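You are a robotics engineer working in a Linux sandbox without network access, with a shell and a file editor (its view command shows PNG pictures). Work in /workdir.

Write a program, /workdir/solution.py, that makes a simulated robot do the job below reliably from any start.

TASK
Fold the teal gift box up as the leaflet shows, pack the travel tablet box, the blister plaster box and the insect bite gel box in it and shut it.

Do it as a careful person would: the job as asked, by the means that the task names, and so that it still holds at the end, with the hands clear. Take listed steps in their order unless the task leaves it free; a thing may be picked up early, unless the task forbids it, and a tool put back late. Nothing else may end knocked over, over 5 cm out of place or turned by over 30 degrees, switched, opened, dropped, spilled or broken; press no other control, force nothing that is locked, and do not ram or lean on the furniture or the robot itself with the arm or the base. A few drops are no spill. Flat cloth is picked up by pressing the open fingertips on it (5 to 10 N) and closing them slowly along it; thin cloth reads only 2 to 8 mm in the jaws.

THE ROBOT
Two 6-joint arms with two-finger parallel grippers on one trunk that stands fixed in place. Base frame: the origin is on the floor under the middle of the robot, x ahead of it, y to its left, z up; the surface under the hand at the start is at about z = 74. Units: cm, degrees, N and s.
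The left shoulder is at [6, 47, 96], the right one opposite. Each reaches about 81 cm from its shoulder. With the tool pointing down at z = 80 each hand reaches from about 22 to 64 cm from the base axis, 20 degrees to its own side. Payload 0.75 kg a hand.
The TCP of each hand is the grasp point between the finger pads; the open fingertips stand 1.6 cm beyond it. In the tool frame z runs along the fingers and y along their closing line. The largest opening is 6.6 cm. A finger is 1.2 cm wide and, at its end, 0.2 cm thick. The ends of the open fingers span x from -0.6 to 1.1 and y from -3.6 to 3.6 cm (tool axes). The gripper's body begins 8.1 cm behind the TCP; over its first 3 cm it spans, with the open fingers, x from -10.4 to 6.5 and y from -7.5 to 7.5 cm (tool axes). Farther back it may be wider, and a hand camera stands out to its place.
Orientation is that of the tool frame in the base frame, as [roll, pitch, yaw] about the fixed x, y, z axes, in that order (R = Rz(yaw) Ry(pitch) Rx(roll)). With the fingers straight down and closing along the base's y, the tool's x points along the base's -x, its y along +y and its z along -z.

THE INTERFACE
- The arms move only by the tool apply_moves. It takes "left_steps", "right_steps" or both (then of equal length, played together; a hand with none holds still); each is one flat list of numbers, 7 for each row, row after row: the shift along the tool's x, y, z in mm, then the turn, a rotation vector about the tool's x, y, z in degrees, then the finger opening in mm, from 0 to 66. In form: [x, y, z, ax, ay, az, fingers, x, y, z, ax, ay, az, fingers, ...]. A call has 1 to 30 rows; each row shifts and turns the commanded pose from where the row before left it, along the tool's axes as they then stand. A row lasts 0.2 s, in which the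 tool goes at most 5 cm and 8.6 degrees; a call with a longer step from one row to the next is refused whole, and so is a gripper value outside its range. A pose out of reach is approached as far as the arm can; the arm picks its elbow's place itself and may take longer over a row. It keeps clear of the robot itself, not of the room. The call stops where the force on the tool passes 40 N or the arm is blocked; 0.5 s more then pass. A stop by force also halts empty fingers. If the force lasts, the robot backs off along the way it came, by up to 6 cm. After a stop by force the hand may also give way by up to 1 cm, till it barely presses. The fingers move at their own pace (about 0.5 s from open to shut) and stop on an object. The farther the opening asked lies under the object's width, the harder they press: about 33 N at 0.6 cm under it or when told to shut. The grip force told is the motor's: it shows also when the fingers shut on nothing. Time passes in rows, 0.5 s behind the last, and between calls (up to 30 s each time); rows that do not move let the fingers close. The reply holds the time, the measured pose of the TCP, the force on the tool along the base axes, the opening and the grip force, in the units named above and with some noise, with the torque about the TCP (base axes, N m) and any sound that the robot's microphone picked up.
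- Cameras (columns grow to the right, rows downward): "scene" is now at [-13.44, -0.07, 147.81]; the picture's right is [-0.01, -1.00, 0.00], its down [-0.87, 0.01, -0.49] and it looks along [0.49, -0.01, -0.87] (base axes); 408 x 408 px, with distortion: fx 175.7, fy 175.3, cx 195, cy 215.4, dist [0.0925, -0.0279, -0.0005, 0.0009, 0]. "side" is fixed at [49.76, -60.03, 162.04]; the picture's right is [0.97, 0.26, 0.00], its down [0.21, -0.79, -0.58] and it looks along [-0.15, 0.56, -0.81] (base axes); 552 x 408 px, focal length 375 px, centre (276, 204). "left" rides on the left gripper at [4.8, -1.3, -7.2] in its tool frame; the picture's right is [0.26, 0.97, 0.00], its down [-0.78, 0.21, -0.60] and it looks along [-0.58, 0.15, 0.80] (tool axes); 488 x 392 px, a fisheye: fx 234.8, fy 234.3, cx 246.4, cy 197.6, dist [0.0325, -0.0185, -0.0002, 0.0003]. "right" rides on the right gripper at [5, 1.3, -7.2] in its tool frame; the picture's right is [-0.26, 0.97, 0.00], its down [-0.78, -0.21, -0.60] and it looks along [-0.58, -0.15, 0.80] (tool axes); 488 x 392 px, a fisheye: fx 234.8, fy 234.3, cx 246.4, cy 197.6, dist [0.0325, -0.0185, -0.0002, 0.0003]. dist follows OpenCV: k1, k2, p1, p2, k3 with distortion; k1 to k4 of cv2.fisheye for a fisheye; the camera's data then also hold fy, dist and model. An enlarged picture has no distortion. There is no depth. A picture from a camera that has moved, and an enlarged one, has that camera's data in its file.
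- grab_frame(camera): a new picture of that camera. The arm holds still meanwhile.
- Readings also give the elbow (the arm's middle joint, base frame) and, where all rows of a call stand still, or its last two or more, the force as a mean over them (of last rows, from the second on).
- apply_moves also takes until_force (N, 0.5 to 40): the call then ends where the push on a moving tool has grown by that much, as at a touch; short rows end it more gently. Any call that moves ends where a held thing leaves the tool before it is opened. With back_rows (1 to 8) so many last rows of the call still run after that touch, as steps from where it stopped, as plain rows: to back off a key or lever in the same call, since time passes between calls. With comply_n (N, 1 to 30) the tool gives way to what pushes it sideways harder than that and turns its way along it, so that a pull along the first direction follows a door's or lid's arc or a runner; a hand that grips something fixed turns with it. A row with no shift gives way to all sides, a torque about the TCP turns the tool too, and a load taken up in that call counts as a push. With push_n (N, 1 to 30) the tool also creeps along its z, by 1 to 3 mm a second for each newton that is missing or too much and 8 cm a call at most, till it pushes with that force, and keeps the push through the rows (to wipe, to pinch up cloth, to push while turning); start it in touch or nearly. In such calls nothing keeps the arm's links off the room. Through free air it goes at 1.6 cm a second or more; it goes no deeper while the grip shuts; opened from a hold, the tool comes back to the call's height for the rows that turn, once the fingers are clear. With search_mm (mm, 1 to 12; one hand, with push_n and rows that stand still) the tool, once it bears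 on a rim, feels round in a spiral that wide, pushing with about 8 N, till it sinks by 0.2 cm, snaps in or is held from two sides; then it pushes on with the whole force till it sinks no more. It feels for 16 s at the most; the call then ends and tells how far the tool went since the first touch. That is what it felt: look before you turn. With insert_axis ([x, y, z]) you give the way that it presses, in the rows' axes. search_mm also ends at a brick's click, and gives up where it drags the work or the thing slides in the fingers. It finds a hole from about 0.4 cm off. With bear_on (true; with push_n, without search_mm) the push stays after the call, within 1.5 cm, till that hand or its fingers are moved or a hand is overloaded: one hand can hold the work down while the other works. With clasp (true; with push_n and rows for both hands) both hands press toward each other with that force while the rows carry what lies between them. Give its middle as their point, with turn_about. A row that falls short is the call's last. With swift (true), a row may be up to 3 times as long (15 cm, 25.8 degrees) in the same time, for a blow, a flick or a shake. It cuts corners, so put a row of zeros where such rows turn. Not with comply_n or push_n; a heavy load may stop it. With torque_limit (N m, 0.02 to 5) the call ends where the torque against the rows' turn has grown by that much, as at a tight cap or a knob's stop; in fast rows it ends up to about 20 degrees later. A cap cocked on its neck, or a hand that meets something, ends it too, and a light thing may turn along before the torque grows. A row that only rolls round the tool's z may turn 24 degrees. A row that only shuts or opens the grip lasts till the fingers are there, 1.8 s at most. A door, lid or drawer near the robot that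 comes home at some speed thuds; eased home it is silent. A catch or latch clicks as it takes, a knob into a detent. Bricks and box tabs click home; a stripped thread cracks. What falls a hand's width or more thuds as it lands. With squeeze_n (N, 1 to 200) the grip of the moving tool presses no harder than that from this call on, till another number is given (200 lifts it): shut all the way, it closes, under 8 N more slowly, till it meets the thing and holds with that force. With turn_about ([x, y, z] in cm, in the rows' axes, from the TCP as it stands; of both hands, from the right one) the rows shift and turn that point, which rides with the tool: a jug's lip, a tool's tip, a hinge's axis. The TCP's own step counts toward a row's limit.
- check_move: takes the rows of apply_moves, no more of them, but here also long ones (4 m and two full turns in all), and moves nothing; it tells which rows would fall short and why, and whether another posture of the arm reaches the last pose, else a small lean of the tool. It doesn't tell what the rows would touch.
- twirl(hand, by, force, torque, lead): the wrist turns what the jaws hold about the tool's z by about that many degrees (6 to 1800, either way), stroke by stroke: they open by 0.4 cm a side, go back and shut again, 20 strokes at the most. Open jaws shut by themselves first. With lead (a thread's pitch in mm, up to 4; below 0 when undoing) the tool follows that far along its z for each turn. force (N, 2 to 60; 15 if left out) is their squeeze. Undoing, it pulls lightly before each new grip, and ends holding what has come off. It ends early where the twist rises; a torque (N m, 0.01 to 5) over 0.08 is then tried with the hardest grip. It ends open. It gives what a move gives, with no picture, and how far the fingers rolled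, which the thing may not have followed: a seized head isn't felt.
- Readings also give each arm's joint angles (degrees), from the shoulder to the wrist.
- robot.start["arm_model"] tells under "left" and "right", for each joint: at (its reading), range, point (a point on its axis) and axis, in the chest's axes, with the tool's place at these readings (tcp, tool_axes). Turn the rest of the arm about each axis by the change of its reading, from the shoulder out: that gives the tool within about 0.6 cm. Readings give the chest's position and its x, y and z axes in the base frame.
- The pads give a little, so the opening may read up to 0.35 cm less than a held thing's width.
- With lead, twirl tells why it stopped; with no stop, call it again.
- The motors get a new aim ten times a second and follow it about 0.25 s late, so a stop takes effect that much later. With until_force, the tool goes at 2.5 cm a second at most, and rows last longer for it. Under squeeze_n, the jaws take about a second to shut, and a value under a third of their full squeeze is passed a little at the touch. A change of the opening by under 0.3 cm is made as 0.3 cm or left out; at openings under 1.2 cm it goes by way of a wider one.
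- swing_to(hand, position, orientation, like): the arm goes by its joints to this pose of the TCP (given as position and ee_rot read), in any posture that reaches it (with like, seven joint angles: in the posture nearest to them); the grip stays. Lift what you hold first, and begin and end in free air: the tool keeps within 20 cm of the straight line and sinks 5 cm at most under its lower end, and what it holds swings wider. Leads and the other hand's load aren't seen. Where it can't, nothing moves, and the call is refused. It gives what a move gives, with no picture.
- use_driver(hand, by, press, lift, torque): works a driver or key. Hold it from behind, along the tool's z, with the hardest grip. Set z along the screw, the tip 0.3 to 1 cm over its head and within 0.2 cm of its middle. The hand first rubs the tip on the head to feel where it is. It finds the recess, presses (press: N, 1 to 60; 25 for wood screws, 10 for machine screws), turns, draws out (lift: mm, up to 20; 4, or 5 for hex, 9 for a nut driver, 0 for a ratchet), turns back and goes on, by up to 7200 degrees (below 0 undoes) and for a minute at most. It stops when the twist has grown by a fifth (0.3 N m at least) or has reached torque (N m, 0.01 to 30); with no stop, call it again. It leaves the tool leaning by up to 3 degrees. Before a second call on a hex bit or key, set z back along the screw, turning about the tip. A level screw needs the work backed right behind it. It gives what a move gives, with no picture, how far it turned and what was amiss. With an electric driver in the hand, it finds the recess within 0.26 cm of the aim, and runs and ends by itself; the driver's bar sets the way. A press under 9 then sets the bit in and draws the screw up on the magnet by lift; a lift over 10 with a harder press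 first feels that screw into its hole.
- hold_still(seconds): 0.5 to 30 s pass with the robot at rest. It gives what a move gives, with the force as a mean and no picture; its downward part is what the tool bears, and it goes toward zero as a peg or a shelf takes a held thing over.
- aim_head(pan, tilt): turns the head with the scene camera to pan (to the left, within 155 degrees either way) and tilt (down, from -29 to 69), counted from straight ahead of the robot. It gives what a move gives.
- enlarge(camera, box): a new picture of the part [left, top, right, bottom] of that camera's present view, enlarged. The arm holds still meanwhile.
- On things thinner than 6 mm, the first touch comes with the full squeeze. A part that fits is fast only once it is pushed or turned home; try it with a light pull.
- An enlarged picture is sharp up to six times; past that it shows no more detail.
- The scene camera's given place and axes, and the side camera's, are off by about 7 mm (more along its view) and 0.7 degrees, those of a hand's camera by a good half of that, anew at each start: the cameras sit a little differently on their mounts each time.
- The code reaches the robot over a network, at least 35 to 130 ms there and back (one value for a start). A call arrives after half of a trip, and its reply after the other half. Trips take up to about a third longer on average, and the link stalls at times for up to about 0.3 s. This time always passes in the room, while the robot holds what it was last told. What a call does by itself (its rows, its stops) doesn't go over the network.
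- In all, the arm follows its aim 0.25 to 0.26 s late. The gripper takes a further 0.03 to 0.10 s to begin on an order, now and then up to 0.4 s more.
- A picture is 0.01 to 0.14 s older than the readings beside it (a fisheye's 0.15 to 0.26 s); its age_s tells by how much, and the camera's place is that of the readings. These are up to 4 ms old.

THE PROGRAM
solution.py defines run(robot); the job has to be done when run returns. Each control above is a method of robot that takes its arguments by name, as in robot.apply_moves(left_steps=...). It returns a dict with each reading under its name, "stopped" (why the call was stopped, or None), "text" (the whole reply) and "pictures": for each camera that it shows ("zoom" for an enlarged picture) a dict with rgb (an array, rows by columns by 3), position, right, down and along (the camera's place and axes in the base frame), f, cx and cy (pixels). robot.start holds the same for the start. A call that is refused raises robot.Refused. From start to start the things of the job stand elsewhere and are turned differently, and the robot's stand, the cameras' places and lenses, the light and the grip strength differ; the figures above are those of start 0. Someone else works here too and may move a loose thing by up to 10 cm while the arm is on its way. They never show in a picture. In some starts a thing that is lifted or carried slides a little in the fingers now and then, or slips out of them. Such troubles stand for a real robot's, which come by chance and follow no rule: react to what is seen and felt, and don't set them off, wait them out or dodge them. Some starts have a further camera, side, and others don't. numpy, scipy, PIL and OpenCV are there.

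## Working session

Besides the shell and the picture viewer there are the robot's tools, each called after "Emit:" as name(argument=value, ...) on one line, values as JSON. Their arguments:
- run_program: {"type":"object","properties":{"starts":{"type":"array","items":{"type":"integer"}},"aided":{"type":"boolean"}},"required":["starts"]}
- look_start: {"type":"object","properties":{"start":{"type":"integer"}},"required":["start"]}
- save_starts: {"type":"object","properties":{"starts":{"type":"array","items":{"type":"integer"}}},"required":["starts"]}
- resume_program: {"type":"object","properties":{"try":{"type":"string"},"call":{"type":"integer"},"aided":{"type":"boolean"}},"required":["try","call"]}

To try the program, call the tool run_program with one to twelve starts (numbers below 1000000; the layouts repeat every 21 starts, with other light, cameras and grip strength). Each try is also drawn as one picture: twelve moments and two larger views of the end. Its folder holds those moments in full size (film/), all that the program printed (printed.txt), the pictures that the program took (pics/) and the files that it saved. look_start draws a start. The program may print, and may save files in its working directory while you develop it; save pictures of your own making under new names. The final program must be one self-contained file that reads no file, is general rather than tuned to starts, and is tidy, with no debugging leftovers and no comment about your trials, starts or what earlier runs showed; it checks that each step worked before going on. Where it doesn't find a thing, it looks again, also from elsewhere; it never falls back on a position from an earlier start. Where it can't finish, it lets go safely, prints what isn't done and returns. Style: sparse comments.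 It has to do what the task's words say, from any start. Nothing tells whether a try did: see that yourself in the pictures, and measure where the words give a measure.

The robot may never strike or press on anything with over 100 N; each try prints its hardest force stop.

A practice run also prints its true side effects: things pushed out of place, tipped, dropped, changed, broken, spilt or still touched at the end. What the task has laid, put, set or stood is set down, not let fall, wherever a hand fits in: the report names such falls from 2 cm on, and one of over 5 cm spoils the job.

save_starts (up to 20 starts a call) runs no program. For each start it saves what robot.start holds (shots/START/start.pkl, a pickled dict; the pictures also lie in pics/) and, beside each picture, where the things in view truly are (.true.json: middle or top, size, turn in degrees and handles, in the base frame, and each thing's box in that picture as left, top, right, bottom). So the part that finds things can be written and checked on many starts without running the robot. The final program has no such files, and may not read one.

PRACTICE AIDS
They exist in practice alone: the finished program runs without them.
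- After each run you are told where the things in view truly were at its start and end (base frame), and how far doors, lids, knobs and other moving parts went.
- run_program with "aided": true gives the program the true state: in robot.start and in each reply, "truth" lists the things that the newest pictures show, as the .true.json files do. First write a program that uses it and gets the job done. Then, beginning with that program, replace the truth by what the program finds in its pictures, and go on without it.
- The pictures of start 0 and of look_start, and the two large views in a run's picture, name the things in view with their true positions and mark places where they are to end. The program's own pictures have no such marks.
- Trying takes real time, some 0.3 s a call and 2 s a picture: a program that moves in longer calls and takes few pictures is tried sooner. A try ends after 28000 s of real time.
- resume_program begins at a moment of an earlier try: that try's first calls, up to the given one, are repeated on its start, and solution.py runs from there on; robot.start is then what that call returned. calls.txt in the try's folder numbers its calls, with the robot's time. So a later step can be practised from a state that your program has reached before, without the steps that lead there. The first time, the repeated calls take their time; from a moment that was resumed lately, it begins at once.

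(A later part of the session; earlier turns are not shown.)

```bash
cd /workdir && ls dev && wc -l dev/*.py
```

```text
a_base.py
an1.py
an2.py
an3.py
an4.py
an5.py
an6.py
b_arm.py
build.py
c_see.py
d_fold.py
d_job0.py
e1.py
e2.py
exp1.py
fit0.py
h1.py
h2.py
h3.py
harness.py
kin.py
off.py
x_dbg.py
   57 dev/a_base.py
   38 dev/an1.py
   29 dev/an2.py
   37 dev/an3.py
   18 dev/an4.py
   12 dev/an5.py
   16 dev/an6.py
  244 dev/b_arm.py
    3 dev/build.py
  139 dev/c_see.py
  220 dev/d_fold.py
   25 dev/d_job0.py
   54 dev/e1.py
    9 dev/e2.py
   38 dev/exp1.py
   56 dev/fit0.py
   16 dev/h1.py
   12 dev/h2.py
   34 dev/h3.py
   67 dev/harness.py
   30 dev/kin.py
    6 dev/off.py
   90 dev/x_dbg.py
 1250 total
```

```bash
cd /workdir && cat dev/a_base.py dev/b_arm.py
```

```text
"""Folds the teal gift box, packs the three cartons and shuts it.  Units: cm, degrees, N."""
import cv2
import numpy as np
from scipy.ndimage import map_coordinates
from scipy.optimize import least_squares
from scipy.spatial.transform import Rotation

TABLE = 74.0
CARD = 0.3
X, Y, Z = np.eye(3)


class Failed(Exception):
    pass


class Stopped(Failed):
    pass


def vec(*values):
    return np.array(values, float)


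def unit(v):
    v = np.asarray(v, float)
    return v / np.linalg.norm(v, axis=-1, keepdims=True)


def sin(a):
    return np.sin(np.radians(a))


def cos(a):
    return np.cos(np.radians(a))


def atan2(y, x):
    return np.degrees(np.arctan2(y, x))


def wrap(a):
    return (a + 180) % 360 - 180


def rot(v):
    return cv2.Rodrigues(np.radians(np.asarray(v, float)))[0]


def rotvec(R):
    return Rotation.from_matrix(R).as_rotvec(degrees=True)


def tool_frame(z, x):
    z = unit(z)
    x = unit(x - z * (z @ x))
    return np.column_stack([x, np.cross(z, x), z])
# ---------------------------------------------------------------- arms

JOINTS = [0, 1, 3, 4, 5, 6]
LOW = vec(-170, -100, 5, -170, -100, -170)
HIGH = vec(170, 69.5, 175, 170, 122, 170)
TIP = vec(0.55, 0, 1.6)
SAG = vec(0.2, 0.183, 0.18, 0.7, 0.4, 0.7)
FRICTION = vec(0.13, 0.5, 0.5, 0.22, 0.24, 0.2)
LOAD_FRICTION = vec(0, 0.09, 0, 0, 0, 0)


class Chain:
    """Kinematics of one arm; err holds joint zeros (6), shoulder shift (3), tilt (2) and link lengths (3)."""

    def __init__(self, shoulder, err=np.zeros(14)):
        self.sign = -np.sign(shoulder[1])
        self.zero = err[:6]
        self.origin = shoulder + err[6:9]
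        self.base = rot([err[9], err[10], 0])
        self.upper = vec(5.955, 0, 30 + err[11])
        self.fore, self.hand = 30 + err[12], 19.97 + err[13]

    def links(self, q):
        q = q + self.zero
        R, p, axes, points = self.base, self.origin, [], []
        for angle, axis, step in zip(q, [Z * self.sign, Y, Y, Z * self.sign, Y, Z * self.sign],
                                     [0 * Z, self.upper, 0 * Z, self.fore * Z, 0 * Z, self.hand * Z]):
            axes.append(R @ axis)
            points.append(p)
            R = R @ rot(axis * angle)
            p = p + R @ step
        return p, R, np.array(axes), np.array(points)

    def pose(self, q):
        return self.links(q)[:2]

    def joints(self, p, R, near=None):
        w = self.base.T @ (p - R[:, 2] * self.hand - self.origin)
        upper, reach = np.linalg.norm(self.upper), np.linalg.norm(w)
        c = (reach ** 2 - upper ** 2 - self.fore ** 2) / (2 * upper * self.fore)
        if abs(c) > 1:
            return None
        bend, offset = np.degrees(np.arccos(c)), atan2(self.upper[0], self.upper[2])
        waist = atan2(w[1], w[0])
        lift = atan2(np.hypot(w[0], w[1]), w[2]) - atan2(self.fore * sin(bend), upper + self.fore * c) - offset
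        M = (self.base @ rot(Z * waist) @ rot(Y * (lift + bend + offset))).T @ R
        q = vec(waist * self.sign, lift, bend + offset, atan2(M[1, 2], M[0, 2]) * self.sign,
                atan2(np.hypot(M[0, 2], M[1, 2]), M[2, 2]), atan2(M[2, 1], -M[2, 0]) * self.sign) - self.zero
        if near is not None:
            q = near + wrap(q - near)
        return q

    def load(self, q, force=(0, 0, 0)):
        """Joint torques (N m) from the arm's weight and from pressing with that force."""
        p, R, axes, P = self.links(q)
        masses = [(1, 0.79, P[1] + 0.68 * (P[2] - P[1])), (2, 0.73, P[2] + 0.62 * (P[4] - P[2])),
                  (4, 0.115, P[4] + 4.7 * R[:, 2]), (5, 0.6, p - 10 * R[:, 2] - 0.8 * R[:, 0])]
        torque = np.cross(axes, p + R @ TIP - P) @ np.asarray(force) * -0.01
        for link, mass, centre in masses:
            torque[:link + 1] += (np.cross(axes, centre - P)[:, 2] * -0.0981 * mass)[:link + 1]
        return torque


class Pose:
    """The point midway between the fingertips, the tool's axes, the opening and the force to press with."""

    def __init__(self, tip, R, width, force=(0, 0, 0)):
        self.tip, self.R, self.width, self.force = np.asarray(tip, float), R, width, np.asarray(force, float)

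    def moved(self, shift=(0, 0, 0), width=None, force=None):
        return Pose(self.tip + shift, self.R, self.width if width is None else width,
                    self.force if force is None else force)

    def blend(self, other, t):
        return Pose(self.tip + t * (other.tip - self.tip), self.R @ rot(t * rotvec(self.R.T @ other.R)),
                    self.width + t * (other.width - self.width), self.force + t * (other.force - self.force))


class Arm:
    """Turns true fingertip poses into commands that allow for the sag and friction of the joints."""

    def __init__(self, name, start):
        self.name = name
        self.shoulder = np.array(start['arm_model'][name]['point'][1]) + np.round(start['chest position'])
        self.nominal = self.true = Chain(self.shoulder)
        self.mount = np.zeros(6)
        self.trim = {1: np.zeros(6), -1: np.zeros(6)}
        self.read(start)
        self.command = self.q.copy()
        self.aim = self.pose()

    def read(self, reply):
        n = self.name
        self.reading = (np.array(reply[n + '_position']),
                        Rotation.from_euler('xyz', reply[n + '_ee_rot'], degrees=True).as_matrix())
        self.q = np.array(reply[n + '_joint angles'])[JOINTS]
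        fine = self.nominal.joints(*self.reading, near=self.q)
        if fine is not None and np.abs(fine - self.q).max() < 0.3:
            self.q = np.clip(fine, self.q - 0.05, self.q + 0.05)
        self.width = reply[n + '_width']
        self.force = np.array(reply[n + '_contact_force'])

    def pose(self):
        p, R = self.true.pose(self.q)
        return Pose(p + R @ TIP, R, self.width)

    def solve(self, pose, near=None):
        return self.true.joints(pose.tip - pose.R @ TIP, pose.R, near)

    def reaches(self, pose, margin=0.0):
        q = self.solve(pose)
        return q is not None and bool(np.all(q > LOW + margin) and np.all(q < HIGH - margin) and q[4] > 8)

    def commands(self, poses):
        """Joint commands for a run of poses, and the way in which each joint last moves."""
        at, out, way = self.q, [], np.zeros(6)
        for pose in poses:
            q = self.solve(pose, at)
            if q is None or np.any(q < LOW - 3) or np.any(q > HIGH + 3):
                raise Failed('a pose is out of reach of the %s arm' % self.name)
            torque = self.nominal.load(q, pose.force)
            way = np.where(np.abs(q - at) > 0.02, np.sign(q - at), way)
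            band = FRICTION + LOAD_FRICTION * np.abs(torque)
            trim = np.where(way > 0, self.trim[1], np.where(way < 0, self.trim[-1], (self.trim[1] + self.trim[-1]) / 2))
            out.append(np.clip(q - SAG * torque + way * band + trim, LOW - 4, HIGH + vec(4, 0.4, 2, 4, 3, 4)))
            at = np.where(np.abs(q - at) > 0.02, q, at)
        return out, way, q

    def row(self, before, after, width):
        (p, R), (p1, R1) = self.nominal.pose(before), self.nominal.pose(after)
        return vec(*(10 * R.T @ (p1 - p)), *rotvec(R.T @ R1), 10 * np.clip(width, 0, 6.6))

    def learn(self, way, wanted, before):
        for sign in (1, -1):
            moved = (way == sign) & (sign * (self.q - before) > 0.15)
            self.trim[sign] = np.clip(self.trim[sign] + 0.5 * moved * (wanted - self.q), -0.7, 0.7)


class Rig:
    """Both arms and the cameras."""

    def __init__(self, robot):
        self.robot = robot
        self.arms = {n: Arm(n, robot.start) for n in ('left', 'right')}
        self.last = robot.start

    def take(self, reply):
        self.last = reply
        for arm in self.arms.values():
            if arm.name + '_position' in reply:
                arm.read(reply)
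        return reply

    def swing(self, arm, pose):
        q = arm.solve(pose)
        q = q - SAG * arm.nominal.load(q)
        p, R = arm.nominal.pose(q)
        angles = Rotation.from_matrix(R).as_euler('xyz', degrees=True)
        self.take(self.robot.swing_to(hand=arm.name, position=p.tolist(), orientation=angles.tolist(),
                                      like=np.insert(q, 2, 0).tolist()))
        arm.command, arm.aim = q, pose.moved(width=arm.aim.width)

    def move(self, paths, step=2.0, learn=False, **options):
        """Plays lists of poses (one list an arm, all of one length), at most `step` cm a row."""
        runs = {arm: [] for arm in paths}
        at = {arm: arm.aim for arm in paths}
        for goals in zip(*paths.values()):
            goals = dict(zip(paths, goals))
            size = max(max(np.linalg.norm(g.tip - at[a].tip), np.linalg.norm(rotvec(at[a].R.T @ g.R)) / 2.5,
                           np.linalg.norm(g.force - at[a].force) / 10)
                       for a, g in goals.items())
            count = max(1, int(np.ceil(size / step)))
            for arm, goal in goals.items():
                runs[arm] += [at[arm].blend(goal, (i + 1) / count) for i in range(count)]
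            at = goals
        if step > 0.6:
            for arm, run in runs.items():
                end, prior = run[-1], ([arm.aim] + run)[-2]
                run[-1:] = [prior.blend(end, t) for t in (0.7, 0.93, 1)]
        plans = {arm: arm.commands(run) for arm, run in runs.items()}
        before = {arm: arm.q for arm in paths}
        self.play({arm: [(q, p.width) for q, p in zip(plans[arm][0], runs[arm])] for arm in paths}, options)
        for arm, (_, way, wanted) in plans.items():
            arm.aim = at[arm]
            if learn:
                arm.learn(way, wanted, before[arm])

    def play(self, queue, options):
        """Sends joint commands as rows, halving those that are too long."""
        while any(queue.values()):
            rows, i = {arm: [] for arm in queue}, 0
            while i < min(30, len(next(iter(queue.values())))):
                last = {arm: todo[i - 1][0] if i else arm.command for arm, todo in queue.items()}
                row = {arm: arm.row(last[arm], *todo[i]) for arm, todo in queue.items()}
                if any(np.linalg.norm(r[:3]) > 48 or np.linalg.norm(r[3:6]) > 8.3 for r in row.values()):
                    for arm, todo in queue.items():
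                        todo.insert(i, ((last[arm] + todo[i][0]) / 2, todo[i][1]))
                    continue
                for arm in queue:
                    rows[arm] += row[arm].tolist()
                i += 1
            stopped = self.take(self.robot.apply_moves(**{a.name + '_steps': r for a, r in rows.items()},
                                                       **options))['stopped']
            if stopped:
                for arm in queue:
                    self.resume(arm)
                raise Stopped(stopped)
            for arm, todo in queue.items():
                arm.command = todo[i - 1][0]
                del todo[:i]

    def resume(self, arm):
        arm.command, arm.aim = arm.q.copy(), arm.pose()

    def travel(self, *goals):
        """Goes by the joints through free air to (arm, pose) goals."""
        paths = {}
        for arm, goal in goals:
            start, end = arm.solve(arm.aim, arm.q), arm.solve(goal)
            if end is None:
                raise Failed('a pose is out of reach of the %s arm' % arm.name)
            paths[arm] = []
            for t in np.linspace(0, 1, 7)[1:-1]:
                p, R = arm.true.pose((arm.q if start is None else start) * (1 - t) + end * t)
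                pose = arm.aim.blend(goal, t)
                bent = Pose(p + R @ TIP, R, pose.width)
                bent = bent.moved(Z * max(0, pose.tip[2] - bent.tip[2]))
                paths[arm].append(bent if arm.reaches(bent) else Pose(p + R @ TIP, R, pose.width))
            paths[arm].append(goal)
        self.move(paths, 2.8, learn=True)

    def go(self, arm, *poses, step=2.0, learn=False, **options):
        self.move({arm: list(poses)}, step, learn, **options)

    def settle(self, *arms, tolerance=0.12):
        """Corrects what is left between aim and reading; for hands in free air."""
        for _ in range(3):
            off = [a for a in arms if np.linalg.norm(a.pose().tip - a.aim.tip) > tolerance]
            if not off:
                break
            self.move({a: [a.aim] * 2 for a in off}, 0.5, learn=True)

    def look(self, camera):
        return self.take(self.robot.grab_frame(camera=camera))['pictures'][camera]
```

```bash
cd /workdir && cat dev/d_fold.py dev/d_job0.py dev/e2.py
```

```text
# ---------------------------------------------------------------- the box

class Box:
    """The base's frame: u toward the robot, v toward the lid, so mirrored when the lid lies to the left."""

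    def __init__(self, centre, yaw):
        self.c, self.yaw = vec(centre[0], centre[1], TABLE), yaw
        self.flip = 1 if cos(yaw) < 0 else -1
        self.A = rot(Z * yaw) @ np.diag([self.flip, 1, 1])

    def at(self, *p):
        return self.c + self.A @ vec(*p)

    def dir(self, *p):
        return self.A @ vec(*p)


class Crease:
    """Tool poses in the plane across a crease: points are (outward, up), a positive tilt leans over the box."""

    def __init__(self, box, origin, out, along, lean, camera):
        self.origin, self.out, self.along = box.at(*origin, 0), box.dir(*out, 0), box.dir(*along, 0)
        self.lean, self.camera = np.broadcast_to(lean, 2), camera

    def pose(self, point, tilt, width, finger, force=(0, 0)):
        lean = np.interp(tilt, [0, 32], self.lean)
        across = self.out * cos(tilt) + Z * sin(tilt)
        down = self.out * sin(tilt) - Z * cos(tilt)
        R = tool_frame(down * cos(lean) - self.along * sin(lean), self.along * self.camera)
        tip = (self.origin + self.out * point[0] + Z * point[1] - finger * across * (width / 2 + 0.07)
               - down * 0.49 * abs(sin(lean)))
        return Pose(tip, R, width, self.out * force[0] + Z * force[1])


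def polar(radius, angle):
    return vec(radius * cos(angle), radius * sin(angle))


def leaning(arm, tip, tilt, width=0.0):
    radial = unit((tip - arm.shoulder) * [1, 1, 0])
    return Pose(tip + Z * 0.49 * sin(tilt), tool_frame(radial * sin(tilt) - Z * cos(tilt), -radial), width)


def reaching(arm, tip, width=0.0, margin=6):
    """The most upright pose in which the arm reaches that point with ease, or None."""
    for tilt in range(5, 46, 5):
        pose = leaning(arm, tip, tilt, width)
        if arm.reaches(pose, margin):
            return pose


class Folder:
    """The steps that move the card."""

    def clear(self, *arms, height=11):
        self.rig.move({a: [a.aim.moved(force=0 * Z),
                           a.aim.moved(Z * max(0, TABLE + height - a.aim.tip[2]), force=0 * Z)] for a in arms})

    def park(self, *arms):
        self.clear(*arms)
        self.rig.travel(*[(a, a.park) for a in arms])

    def approach(self, arm, pose, height=11, above=1.2):
        self.clear(arm, height=height)
        self.rig.travel((arm, pose.moved(Z * (TABLE + height - pose.tip[2]), force=0 * Z)))
        self.rig.go(arm, pose.moved(Z * above, force=0 * Z), learn=True)
        self.rig.settle(arm)

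    def drag(self, goal):
        """Presses on the flat blank and slides it, with both hands where it has to turn."""
        rig, start = self.rig, self.box
        stages = [Box(start.c + t * (goal.c - start.c), start.yaw + t * wrap(goal.yaw - start.yaw))
                  for t in np.linspace(0, 1, 6)]

        def track(arm, u, v):
            points = [box.at(u, v, CARD) for box in stages]
            tilts = [reaching(arm, p) for p in points]
            if min(p[0] for p in points) > self.edge + 2.5 and all(tilts):
                tilt = max(np.degrees(np.arccos(-p.R[2, 2])) for p in tilts)
                return [leaning(arm, p, tilt) for p in points]

        def first(arm, spots):
            return next(filter(None, (track(arm, *spot) for spot in spots)), None)

        tracks = {self.front: first(self.front, [(u, v) for v in (-10, -5) for u in (0, 5, -5)]),
                  self.back: first(self.back, [(u, v) for v in (19, 23, 15) for u in (0, 5, -5)])}
        if not all(tracks.values()):
            stages = [Box(box.c + t * X * 2, start.yaw) for t, box in zip(np.linspace(0, 1, 6), stages)]
            arm = min(tracks, key=lambda a: np.linalg.norm(a.shoulder - start.c))
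            tracks = {arm: first(arm, [(u, v) for v in (3, -3) for u in (0, -5)])}
            if not tracks[arm]:
                raise Failed('the blank is out of reach')
        rig.travel(*[(a, t[0].moved(6 * Z)) for a, t in tracks.items()])
        rig.move({a: [t[0].moved(Z)] for a, t in tracks.items()}, learn=True)
        rig.move({a: [t[0], t[0].moved(force=-11 * Z)] for a, t in tracks.items()}, 0.4)
        rig.move({a: [p.moved(force=-11 * Z + 4 * unit(p.tip - q.tip + 1e-6)) for q, p in zip(t, t[1:])]
                  for a, t in tracks.items()}, 0.8)
        rig.move({a: [a.pose().moved(force=-4 * Z), a.pose().moved(Z)] for a in tracks}, 0.5)
        self.park(*tracks)

    def hold(self, arm, v, lean=42, u=0):
        side = 1 if arm is self.back else -1
        R = tool_frame(self.box.dir(0, -side * sin(lean), -cos(lean)), self.box.dir(1, 0, 0))
        pose = Pose(self.box.at(u, v, CARD + 0.1), R, 0)
        self.approach(arm, pose)
        self.rig.go(arm, pose, pose.moved(force=-27 * Z), step=0.6)

    def slide(self, arm, centre):
        """Moves the box along with the hand that holds it."""
        shift = vec(*centre, TABLE) - self.box.c
        force = -12 * Z + 4 * unit(shift)
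        self.rig.go(arm, arm.aim.moved(force=force), arm.aim.moved(shift, force=force),
                    arm.aim.moved(shift, force=-22 * Z), step=0.8)
        self.box = Box(centre, self.box.yaw)

    def prise(self, arm, crease, length, top=26, squeeze=13, press=35, inward=4, tilt=-2.8):
        """Bends a flat panel up a little: one tip presses inside the crease, the other squeezes the edge and lifts it."""
        rig = self.rig
        inset = min(6.2 - length, 1.8)

        def lifted(angle, inward, shut=True):
            span = polar(length, angle) + [inset, -0.25]
            pose = crease.pose((-inset, CARD - 0.05), atan2(span[1], span[0]) + (tilt + 2.3) * (angle == 0), np.linalg.norm(span) - 0.2, -1,
                               (-inward, -press))
            return pose.moved(width=length - 2) if shut else pose

        down = crease.pose((-inset, CARD - 0.05), tilt, 6.6, -1)
        self.approach(arm, down)
        rig.go(arm, down, down.moved(force=-press * Z), step=0.7)
        rig.go(arm, lifted(0, 0), step=0.3, squeeze_n=8)
        self.note('0', arm, crease)
        rig.go(arm, lifted(4, inward / 2), step=0.6)
        self.note('4', arm, crease)
        rig.go(arm, lifted(5, inward), lifted(top / 2, inward), step=0.8, squeeze_n=squeeze)
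        self.note('half', arm, crease)
        rig.go(arm, lifted(top, inward), step=0.8)
        self.note('prised', arm, crease)
        held = arm.width > length - 0.7
        loose = arm.pose().moved(width=arm.width + 0.3)
        rig.go(arm, loose.moved(force=-press * Z), loose.moved(0.3 * Z), loose.moved(Z + 0.5 * crease.out),
               step=0.9, squeeze_n=200)
        return held

    def push(self, arm, crease, length, top):
        """Swings a panel that stands a little up over to that angle with the outer finger."""
        rig, grip = self.rig, length * 0.62

        def arc(angle, force):
            if angle < 75:
                depth = np.interp(angle, [6, 20, 40, 75], [length * sin(6) + 0.1, 0.8, 1.2, length - grip])
                point = polar(length, angle) - polar(depth, 75)
            else:
                point = polar(grip, angle) + polar(0.15, angle - 90)
            return crease.pose(point + [0, 0.12], np.interp(angle, [90, 150], [-8, -3]), 6.0, 1,
                               polar(force, max(angle, 55) + 90))

        beside = crease.pose((length + 0.6, 0), -8, 6.0, 1)
        rig.go(arm, crease.pose((length + 1.0, 2.2), -8, 6.0, 1), beside.moved(0.5 * Z))
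        rig.go(arm, beside, beside.moved(force=-4 * Z), arc(6, 0).moved(force=-3 * Z - 7 * crease.out), step=0.4)
        self.note('scoop', arm, crease)
        rig.go(arm, *[arc(a, 7) for a in (10, 20, 30)], step=0.5)
        self.note('30', arm, crease)
        rig.go(arm, *[arc(a, np.interp(a, [30, 60, 150, 180], [7, 6, 9, 11])) for a in np.linspace(38, top, 14)],
               step=0.7)
        self.note('pushed', arm, crease)
        rig.go(arm, *[arc(a, 0).moved(Z * (top - a) / 30) for a in np.linspace(top, 65, 5)], step=1.2)

    def side_crease(self, side, v, lean):
        return Crease(self.box, (8.65 * side, v), (side, 0), (0, 1), lean, -1)

    def fold_ear(self, arm, side, end, wall, top=168):
        """Sweeps an ear round with one fingertip, low down so as not to tip the side over."""
        box = self.box
        R = tool_frame(box.dir(0, -end * sin(22), -cos(22)), box.dir(0, -end, 0))

        def arc(angle, lift=0.0):
            height = np.interp(angle, [60, 135], [1.5, 3.3])
            gap = np.interp(angle, [-40, 0, 45, 90, 135, 170], [0.5, 0.15, 0.45, 0.6, 0.85, 0.85])
            along, inward = polar(4.0, angle) + polar(gap, angle - 90)
            u = 8.65 + (height + (angle > 100)) * cos(wall) - inward - 1.57
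            return Pose(box.at(side * u, end * (7.3 + along), height + 0.2 + lift), R, 3.0)

        self.approach(arm, arc(-42), above=0.3)
        self.rig.go(arm, *[arc(a) for a in np.linspace(-42, top, 15)], step=0.8)
        self.note('ear', arm)
        self.rig.go(arm, *[arc(a, (top - a) / 40) for a in np.linspace(top, 95, 4)], step=1.2)

    def front_crease(self, v=-7.65):
        return Crease(self.box, (0, v), (0, -1), (1, 0), 4, 1)

    def roll_front(self, arm):
        """Raises the front wall with the inner finger, curls the inner wall over and squeezes it home."""
        rig, crease = self.rig, self.front_crease()

        def on_wall(wall, roll, radius):
            return (polar(4.8, wall) + polar(0.7, wall + roll * 0.53) + polar(radius, wall + roll)
                    + polar(0.2, wall + roll - 90) + [0, 0.15])

        def under(wall, roll, depth, force):
            point = on_wall(wall, roll, 4.5) - polar(depth, 78) - [0.15, 0]
            return crease.pose(point, -38, 0, -1, polar(force, 150))

        start = crease.pose((10.8, 0.3), -38, 0, -1)
        self.approach(arm, start, above=0.6)
        rig.go(arm, start, under(0, 10, 0.6, 0), under(0, 10, 0.6, 3), step=0.3)
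        rig.go(arm, under(5, 22, 0.7, 3), under(15, 33, 1.0, 3), under(28, 45, 1.7, 3), step=0.6)
        self.note('under', arm)
        for wall, roll, width in ((42, 55, 4), (54, 68, 6), (62, 85, 6), (66, 103, 5.5)):
            rig.go(arm, crease.pose(on_wall(wall, roll, 2.7), -38, width, -1, polar(3, wall + roll + 100)), step=0.7)
            self.note('curl', arm)
        for wall, roll in ((72, 108), (82, 110), (90, 115), (91, 130), (91, 150), (91, 168), (91, 180)):
            inner = on_wall(wall, roll, 2.7)
            outer = polar(np.interp(roll, [108, 115, 150], [3.4, 3.0, 2.2]), wall) + polar(0.15, wall - 90) + [0, 0.15]
            span = outer - inner
            rig.go(arm, crease.pose(inner, atan2(span[1], span[0]), np.linalg.norm(span) - 0.14, -1, (-2, -3)), step=0.4)
            self.note('tuck', arm)
        rig.go(arm, arm.aim.moved(width=0), arm.aim.moved(width=0), squeeze_n=200)
        self.note('squeeze', arm)
        rig.go(arm, arm.aim.moved(width=3.0, force=0 * Z))
        self.note('open', arm)
class Job(Folder):
    def __init__(s, robot):
        s.rig = Rig(robot); s.edge = 30
    def note(s, tag, *a): brief(s, tag, *a)
    def locate(s):
        s.box = Box(*fine_box(s.rig)); return s.box
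    def setup(s):
        rig = s.rig; box = s.locate()
        s.front, s.back = (rig.arms['left'], rig.arms['right'])[::box.flip]
        P, N = flat_rim(); P = P @ box.A.T + box.c; N = N @ box.A.T
        for arm in rig.arms.values():
            sg = np.sign(arm.shoulder[1]); arm.park = Pose(vec(36, 33 * sg, 93), tool_frame(-Z, -X), 6.6)
            rig.swing(arm, arm.park)
        for arm in rig.arms.values():
            sg = np.sign(arm.shoulder[1]); shots, tips = [], []
            for dx, dy, h, tx, ty, turn in [(0, 10, 16, 0, 15, 0), (-6, 8, 10, 15, 0, -60), (2, 6, 9, 0, 35, -100), (2, 2, 10, 20, 40, -40), (-4, 0, 9, 10, 25, 50), (0, 8, 12, -5, 10, 90)]:
                z = unit([np.tan(np.radians(tx)), -sg * np.tan(np.radians(ty)), -1])
                pose = Pose(box.c + vec(dx, sg * dy, h), tool_frame(z, rot(Z * turn * sg) @ -X), 6.6)
                while not arm.reaches(pose, 3): pose = pose.moved(unit((arm.shoulder - pose.tip) * [1, 1, 0]))
                rig.go(arm, pose, step=2.5, learn=True); e0 = arm.pose().tip - pose.tip
                v = View(rig.look(arm.name)); ct = camera_in_tool(v, arm.reading); f = fit_flat(v, P, N)
                tips += [(*x, ct) for x in fingertip_rays(v, arm.reading, arm.width)]
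                if f: shots.append((arm.q, ct, *f))
            m = calibrate(arm, shots, tips); print(arm.errors, np.abs(m).mean(0), len(shots), len(tips))
            arm.aim = arm.pose(); rig.travel((arm, arm.park))
def run(robot):
    k = 7 if any(abs(t.get('centre', [0])[0] - 44.1) < 0.3 for t in robot.start['truth'] if t['name'] == 'teal gift box') else 3
    job = load(f'022_start{k}/dragged', robot); rig = job.rig; F, B = job.front, job.back
    for kw in (dict(), dict(inward=0), dict(inward=8), dict(squeeze=10), dict(tilt=-4)):
        print(kw); job.locate(); cr = job.side_crease(-1, 5, 16)
        try: job.prise(B, cr, 4.8, **kw)
        except Stopped as e: print(e)
        job.note('rest'); job.locate(); cr = job.side_crease(-1, 5, 16)
        p = cr.pose((4, 0.2), 0, 0, 1); rig.go(B, p.moved(2 * Z)); rig.go(B, p.moved(force=-20 * Z), step=0.7); rig.go(B, p, p.moved(2 * Z), step=0.7); job.note('flat')
```

```bash
cd /workdir && cat dev/c_see.py dev/x_dbg.py dev/build.py
```

```text
# ---------------------------------------------------------------- cameras

class View:
    """A picture with its camera's pose."""

    def __init__(self, picture):
        self.pic = picture
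        self.rgb = picture['rgb'].astype(np.float32)
        u, _, v = np.linalg.svd(np.column_stack([picture['right'], picture['down'], picture['along']]))
        self.p, self.R = np.array(picture['position'], float), u @ v

    def project(self, points, p=None, R=None):
        pic = self.pic
        x, y, z = ((points - (self.p if p is None else p)) @ (self.R if R is None else R)).T
        k = pic.get('dist')
        if pic.get('model') == 'fisheye':
            r = np.hypot(x, y) + 1e-9
            t = np.minimum(np.arctan2(r, z), 1.45)
            s = t * (1 + t * t * (k[0] + t * t * (k[1] + t * t * (k[2] + t * t * k[3])))) / r
            u, v = x * s, y * s
        else:
            u, v = x / np.maximum(z, 0.1), y / np.maximum(z, 0.1)
            if k is not None:
                r2 = np.minimum(u * u + v * v, 3.0)
                s = 1 + r2 * (k[0] + r2 * (k[1] + r2 * k[4]))
                u, v = (u * s + 2 * k[2] * u * v + k[3] * (r2 + 2 * u * u),
                        v * s + k[2] * (r2 + 2 * v * v) + 2 * k[3] * u * v)
        return np.stack([pic['cx'] - 0.5 + pic['f'] * u, pic['cy'] - 0.5 + pic.get('fy', pic['f']) * v], -1)

    def sample(self, image, points):
        uv = self.project(points.reshape(-1, 3)).astype(np.float32).reshape(points.shape[:-1] + (2,))
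        return cv2.remap(image, uv[..., 0], uv[..., 1], cv2.INTER_LINEAR)


RIM = [[(0, -17.65), (4.55, -17.65)], [(4.7, -17.92), (6.5, -17.92)], [(6.65, -17.63), (8.15, -17.63), (8.35, -13.15)],
       [(8.9, -13.15), (12.2, -13.15), (13.22, -11.2), (13.22, -7.3)], [(13.45, -7.3), (13.45, 7.3)],
       [(13.3, 7.3), (13.3, 10.8), (12.25, 12.7), (8.9, 12.7)],
       [(11.0, 15.1), (12.3, 17.4), (12.3, 24.4), (8.4, 25.9)], [(7.8, 26.9), (6.6, 30.7), (0, 30.7)]]


def flat_rim():
    points, normals = [], []
    for line in RIM:
        for a, b in zip(np.array(line, float), np.array(line[1:], float)):
            length, d = np.linalg.norm(b - a), unit(b - a)
            for t in np.linspace(0.3, length - 0.3, int(length / 0.5)):
                for s in (1, -1):
                    points.append([s * (a[0] + d[0] * t), a[1] + d[1] * t, 0.15])
                    normals.append([s * d[1], -d[0], 0])
    return np.array(points), np.array(normals)


def fit_flat(view, points, normals, reach=30):
    """The camera pose that lays the blank's rim on its teal edges, and that pose's information matrix."""
    rgb = view.rgb
    total = rgb.sum(2) + 1
    teal = cv2.GaussianBlur((rgb[..., 1] - rgb[..., 0]) / 255, (0, 0), 0.7)
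    inner = (((rgb[..., 1] - rgb[..., 0]) / total > 0.08) & (total > 100)).astype(np.float32)
    outer = ((rgb[..., 0] >= rgb[..., 1] * 0.93) & (total > 270)).astype(np.float32)
    p, R = view.p.copy(), view.R.copy()
    prior = np.diag([1, 1, 1, 0.1, 0.1, 0.1])
    for span in [s for s in (30, 30, 20, 12, 8, 5, 3, 3) if s <= reach]:
        uv = view.project(points, p, R)
        along = unit(view.project(points + 0.05 * np.cross(Z, normals), p, R) - uv + 1e-9)
        n = view.project(points + 0.05 * normals, p, R) - uv
        n = unit(n - along * (n * along).sum(1)[:, None] + 1e-9)
        s = np.arange(-span - 3, span + 3.01, 0.5)
        line = uv[:, None] + n[:, None] * s[None, :, None]
        T, I, O = (map_coordinates(a, [line[..., 1], line[..., 0]], order=1) for a in (teal, inner, outer))
        drop = T[:, 5:-7] - T[:, 7:-5]
        score = drop * (I[:, :-12] > 0.9) * (O[:, 12:] > 0.9)
        i, k = np.arange(len(uv)), np.clip(score.argmax(1), 1, score.shape[1] - 2)
        a, b, c = drop[i, k - 1], drop[i, k], drop[i, k + 1]
        ok = (score[i, k] > 0.015) & (b >= a) & (b >= c) & (unit(points - p) @ R[:, 2] > 0.2)
        if ok.sum() < 40:
            return None
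        seen = (uv + n * (s[6:-6][k] + 0.25 * (a - c) / np.minimum(a - 2 * b + c, -1e-6))[:, None])[ok]
        sigma = max(span / 5, 0.5)
        for _ in range(3):
            def miss(x):
                return ((view.project(points[ok], p + x[:3], rot(x[3:]) @ R) - seen) * n[ok]).sum(1)
            r = miss(np.zeros(6))
            J = np.array([(miss(0.01 * e) - r) / 0.01 for e in np.eye(6)]).T
            w = 1 / (sigma ** 2 + r ** 2)
            info = J.T @ (J * w[:, None])
            x = -np.linalg.solve(info + prior, J.T @ (w * r) + prior @ np.r_[p - view.p, rotvec(R @ view.R.T)])
            p, R = p + x[:3], rot(x[3:]) @ R
    if np.median(np.abs(r)) > 0.7:
        return None
    return p, R, info


def camera_in_tool(view, reading):
    return reading[1].T @ (view.p - reading[0]), reading[1].T @ view.R


def fingertip_rays(view, reading, width):
    """Camera-frame rays to the outer corner of each fingertip, with that corner's place in the tool frame."""
    p, R = reading
    found = []
    for side in (-1, 1):
        corner = vec(1.03, side * (width / 2 + 0.12), 1.6)
        x, y = np.meshgrid(np.arange(-1.5, 2.8, 0.02), corner[1] + np.arange(-1.5, 1.5, 0.02))
        grey = view.sample(view.rgb.max(2), np.stack([x, y, np.full_like(x, 1.6)], -1) @ R.T + p)
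        dark, bright = np.percentile(grey, 8), np.percentile(grey[:, -40:], 5)
        if bright < 1.8 * dark:
            continue
        _, labels, stats, _ = cv2.connectedComponentsWithStats((grey < (dark + bright) / 2).astype(np.uint8))
        finger = labels == 1 + stats[1:, 4].argmax()
        end = finger & (x > x[finger].max() - 0.05)
        seen = vec(x[finger].max(), y[end].mean(), 1.6)
        if np.linalg.norm(seen - corner) < 1.3:
            found.append((unit(view.R.T @ (R @ seen + p - view.p)), corner))
    return found


ARM_SPREAD = vec(1, 1, 1, 3, 2, 3, 0.4, 0.4, 0.4, 0.3, 0.3, 0.15, 0.15, 0.1, 0.4, 0.4, 0.4, 0.4, 0.4, 0.4)


def calibrate(arm, shots, tips):
    """Fits the arm's errors to camera poses found from the blank; returns the misfit at the fingertips."""
    floor = np.diag(vec(0.08, 0.08, 0.08, 0.3, 0.3, 0.3) ** 2)
    weights = [np.linalg.cholesky(np.linalg.inv(4 * np.linalg.inv(info + 1e-3 * np.eye(6)) + floor)).T
               for *_, info in shots]

    def misses(x):
        chain, out = Chain(arm.shoulder, x[:14]), []
        for q, (cp, cR), p, R, _ in shots:
            tp, tR = chain.pose(q)
            out.append(np.r_[tp + tR @ (cp + x[14:17]) - p, rotvec(tR @ rot(x[17:]) @ cR @ R.T)])
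        return out

    def residuals(x):
        rays = [(unit(corner - cp - x[14:17]) - rot(x[17:]) @ cR @ ray) / 0.004 for ray, corner, (cp, cR) in tips]
        return np.concatenate([w @ m for w, m in zip(weights, misses(x))] + rays + [x / ARM_SPREAD])

    x = least_squares(residuals, np.zeros(20), loss='soft_l1', f_scale=2, x_scale=ARM_SPREAD, max_nfev=25).x
    arm.true, arm.mount, arm.errors = Chain(arm.shoulder, x[:14]), x[14:], x
    return np.array(misses(x))
# ---- debugging helpers
import pickle, os, traceback
np.set_printoptions(precision=2, suppress=True, linewidth=200)
SHORT = {'back wall':'BW','lid':'LID','left back ear':'lbe','right back ear':'rbe','left front ear':'lfe','right front ear':'rfe','left lid wing':'lw','right lid wing':'rw','left side':'LS','right side':'RS','inner wall':'IW','wall top':'WT','front wall':'FW','lid flap':'FL'}
SNAPS = []
def truth(rig):
    return {t['name']: t for t in rig.last.get('truth') or []}
def true_box(rig):
    T = truth(rig); b = T['teal gift box']; c = np.array(b['centre']); c[2] = TABLE
    return c, b['yaw']
def fine_box(rig):
    T = truth(rig); c, yaw = true_box(rig)
    spots = {'right side': (8.65, 0), 'left side': (-8.65, 0), 'front wall': (0, -7.65), 'back wall': (0, 7.65)}
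    A = angles(rig)
    if abs(A.get('FW', 9)) < 2: spots['wall top'] = (0, -12.45)
    if abs(A.get('BW', 9)) < 2: spots['lid'] = (0, 12.45)
    if abs(A.get('BW', 9)) < 2 and abs(A.get('LID', 9)) < 2: spots['lid flap'] = (0, 26.77)
    P = [((0, 0), c[:2])] + [(p, T['teal gift box ' + n]['pivot'][:2]) for n, p in spots.items() if 'teal gift box ' + n in T]
    a, b = (np.array([complex(*x[i]) for x in P]) for i in (0, 1))
    if len(P) < 3: return c, yaw
    r = ((b - b.mean()) * np.conj(a - a.mean())).sum(); r /= abs(r); m = b.mean() - r * a.mean()
    return vec(m.real, m.imag, TABLE), np.degrees(np.angle(r))
def angles(rig):
    return {SHORT[n[14:]]: t['now'] for n, t in truth(rig).items() if 'now' in t}
def say(rig, tag, *arms, only=None):
    T = truth(rig); b = T.get('teal gift box')
    s = ' '.join(f'{k}={v:.0f}' for k, v in sorted(angles(rig).items()) if abs(v) > 0.7 and (only is None or k in only))
    e = ' '.join(f'{a.name[0]}err={a.pose().tip - a.aim.tip} F={a.force.round()} w={a.width}' for a in arms)
    snd = [l for l in rig.last['text'].split('\n') if 'sound' in l or 'click' in l or 'hear' in l]
    print(f"{tag:8s}", (*b['centre'], b['yaw'], b['tilt']) if b else '', s, e, *snd)
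def snap(rig, tag, point, half=14, camera='side'):
    pics = rig.robot.start['pictures'] if not hasattr(rig, 'pics0') else rig.pics0
    v = View(pics[camera]); uv = v.project(np.array([point]))[0]
    r = half * v.pic['f'] / np.linalg.norm(point - v.p); h, w = v.rgb.shape[:2]
    box = [int(max(0, uv[0] - r * w / h)), int(max(0, uv[1] - r)), int(min(w, uv[0] + r * w / h)), int(min(h, uv[1] + r))]
    keep(tag, rig.take(rig.robot.enlarge(camera=camera, box=box))['pictures']['zoom']['rgb'])
def keep(tag, rgb):
    im = cv2.resize(np.ascontiguousarray(rgb[..., ::-1]).astype(np.uint8), (400, 320), interpolation=cv2.INTER_AREA)
    im = (255 * (im / 255.) ** 0.8).astype(np.uint8)
    cv2.putText(im, tag, (4, 16), 0, 0.55, (0, 0, 255), 2); SNAPS.append(im)
    for s in range((len(SNAPS) - 1) // 12, (len(SNAPS) - 1) // 12 + 1):
        ims = SNAPS[s * 12:s * 12 + 12]; ims = ims + [im * 0] * (-len(ims) % 4)
        cv2.imwrite(f'sheet{s}.png', np.vstack([np.hstack(ims[i:i + 4]) for i in range(0, len(ims), 4)]))
class Counter:
    def __init__(s, robot): s.r = robot; s.n = 0; s.start = robot.start; s.Refused = robot.Refused
    def __getattr__(s, k):
        f = getattr(s.r, k)
        def g(**a):
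            out = f(**a); s.n += 1; return out
        return g
def save(name, job):
    rb = job.rig.robot; job.rig.robot = None; job.rig.pics0 = getattr(job.rig, 'pics0', rb.start['pictures'])
    import copyreg
    def plain(o):
        if isinstance(o, dict): return {k: plain(v) for k, v in o.items()}
        if isinstance(o, list): return [plain(v) for v in o]
        if type(o).__name__ in ('Job', 'Rig', 'Arm', 'Chain', 'Pose', 'Box', 'Item', 'View'):
            if id(o) in seen: return ('__ref__', id(o))
            seen.add(id(o)); return ('__obj__', type(o).__name__, id(o), plain(o.__dict__))
        return o
    seen = set(); pickle.dump((plain(job), rb.n), open(name + '.pkl', 'wb')); job.rig.robot = rb
    print('CHECKPOINT', name, 'call', rb.n)
def load(path, robot):
    objs = {}
    def build(o):
        if isinstance(o, dict): return {k: build(v) for k, v in o.items()}
        if isinstance(o, list): return [build(v) for v in o]
        if isinstance(o, tuple) and len(o) and isinstance(o[0], str) and o[0] == '__ref__': return objs[o[1]]
        if isinstance(o, tuple) and len(o) and isinstance(o[0], str) and o[0] == '__obj__':
            x = objs[o[2]] = object.__new__(globals()[o[1]]); x.__dict__.update(build(o[3])); return x
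        return o
    d, n = pickle.load(open('/workdir/runs/' + path + '.pkl', 'rb')); job = build(d)
    job.rig.robot = Counter(robot); job.rig.robot.n = n; job.rig.take(robot.start)
    return job
def tips(job, arm, crease):
    b = Box(*fine_box(job.rig)); p = arm.pose(); A = b.A @ job.box.A.T; o = A @ crease.out; y = p.R[:, 1] * np.sign(p.R[:, 1] @ o) * (p.width / 2 + 0.07)
    low = p.R[:, 0] * 0.49 * -np.sign(p.R[2, 0]); r = []
    for s in (-1, 1):
        q = p.tip + low + s * y - (b.c + A @ (crease.origin - job.box.c)); r.append(f'({q @ o:.2f},{q[2]:.2f})')
    return ''.join(r) + f' w={p.width} g={job.rig.last[arm.name + "_gripper_force"]:.0f}'
def brief(job, tag, arm=None, crease=None):
    rig = job.rig; now = angles(rig); old = getattr(job, 'old', {}); job.old = {**old, **now}
    s = ' '.join(f'{k}={v:.0f}' for k, v in sorted(now.items()) if abs(v - old.get(k, 0)) > 0.6)
    if 'teal gift box' in truth(rig):
        c, yaw = fine_box(rig); d = job.box.A.T @ (c - job.box.c); t = truth(rig)['teal gift box']['tilt']
        s += f' box[{d[0]:.1f} {d[1]:.1f} {wrap(yaw - job.box.yaw):.1f}]' + (f' tilt {t}' if t else '')
        if crease: s += ' ' + tips(job, arm, crease)
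    if arm: s += f' F={arm.force.round().astype(int)}' + ('' if crease else f' e={job.box.A.T @ (arm.pose().tip - arm.aim.tip)}')
    snd = [l for l in rig.last['text'].split('\n') if 'sound' in l or 'click' in l or 'hear' in l]
    print(f'{tag:8s}', s, *snd)
import sys
parts=sys.argv[1:]
open('/workdir/solution.py','w').write('\n\n'.join(open(f'/workdir/dev/{p}.py').read() for p in parts))
```

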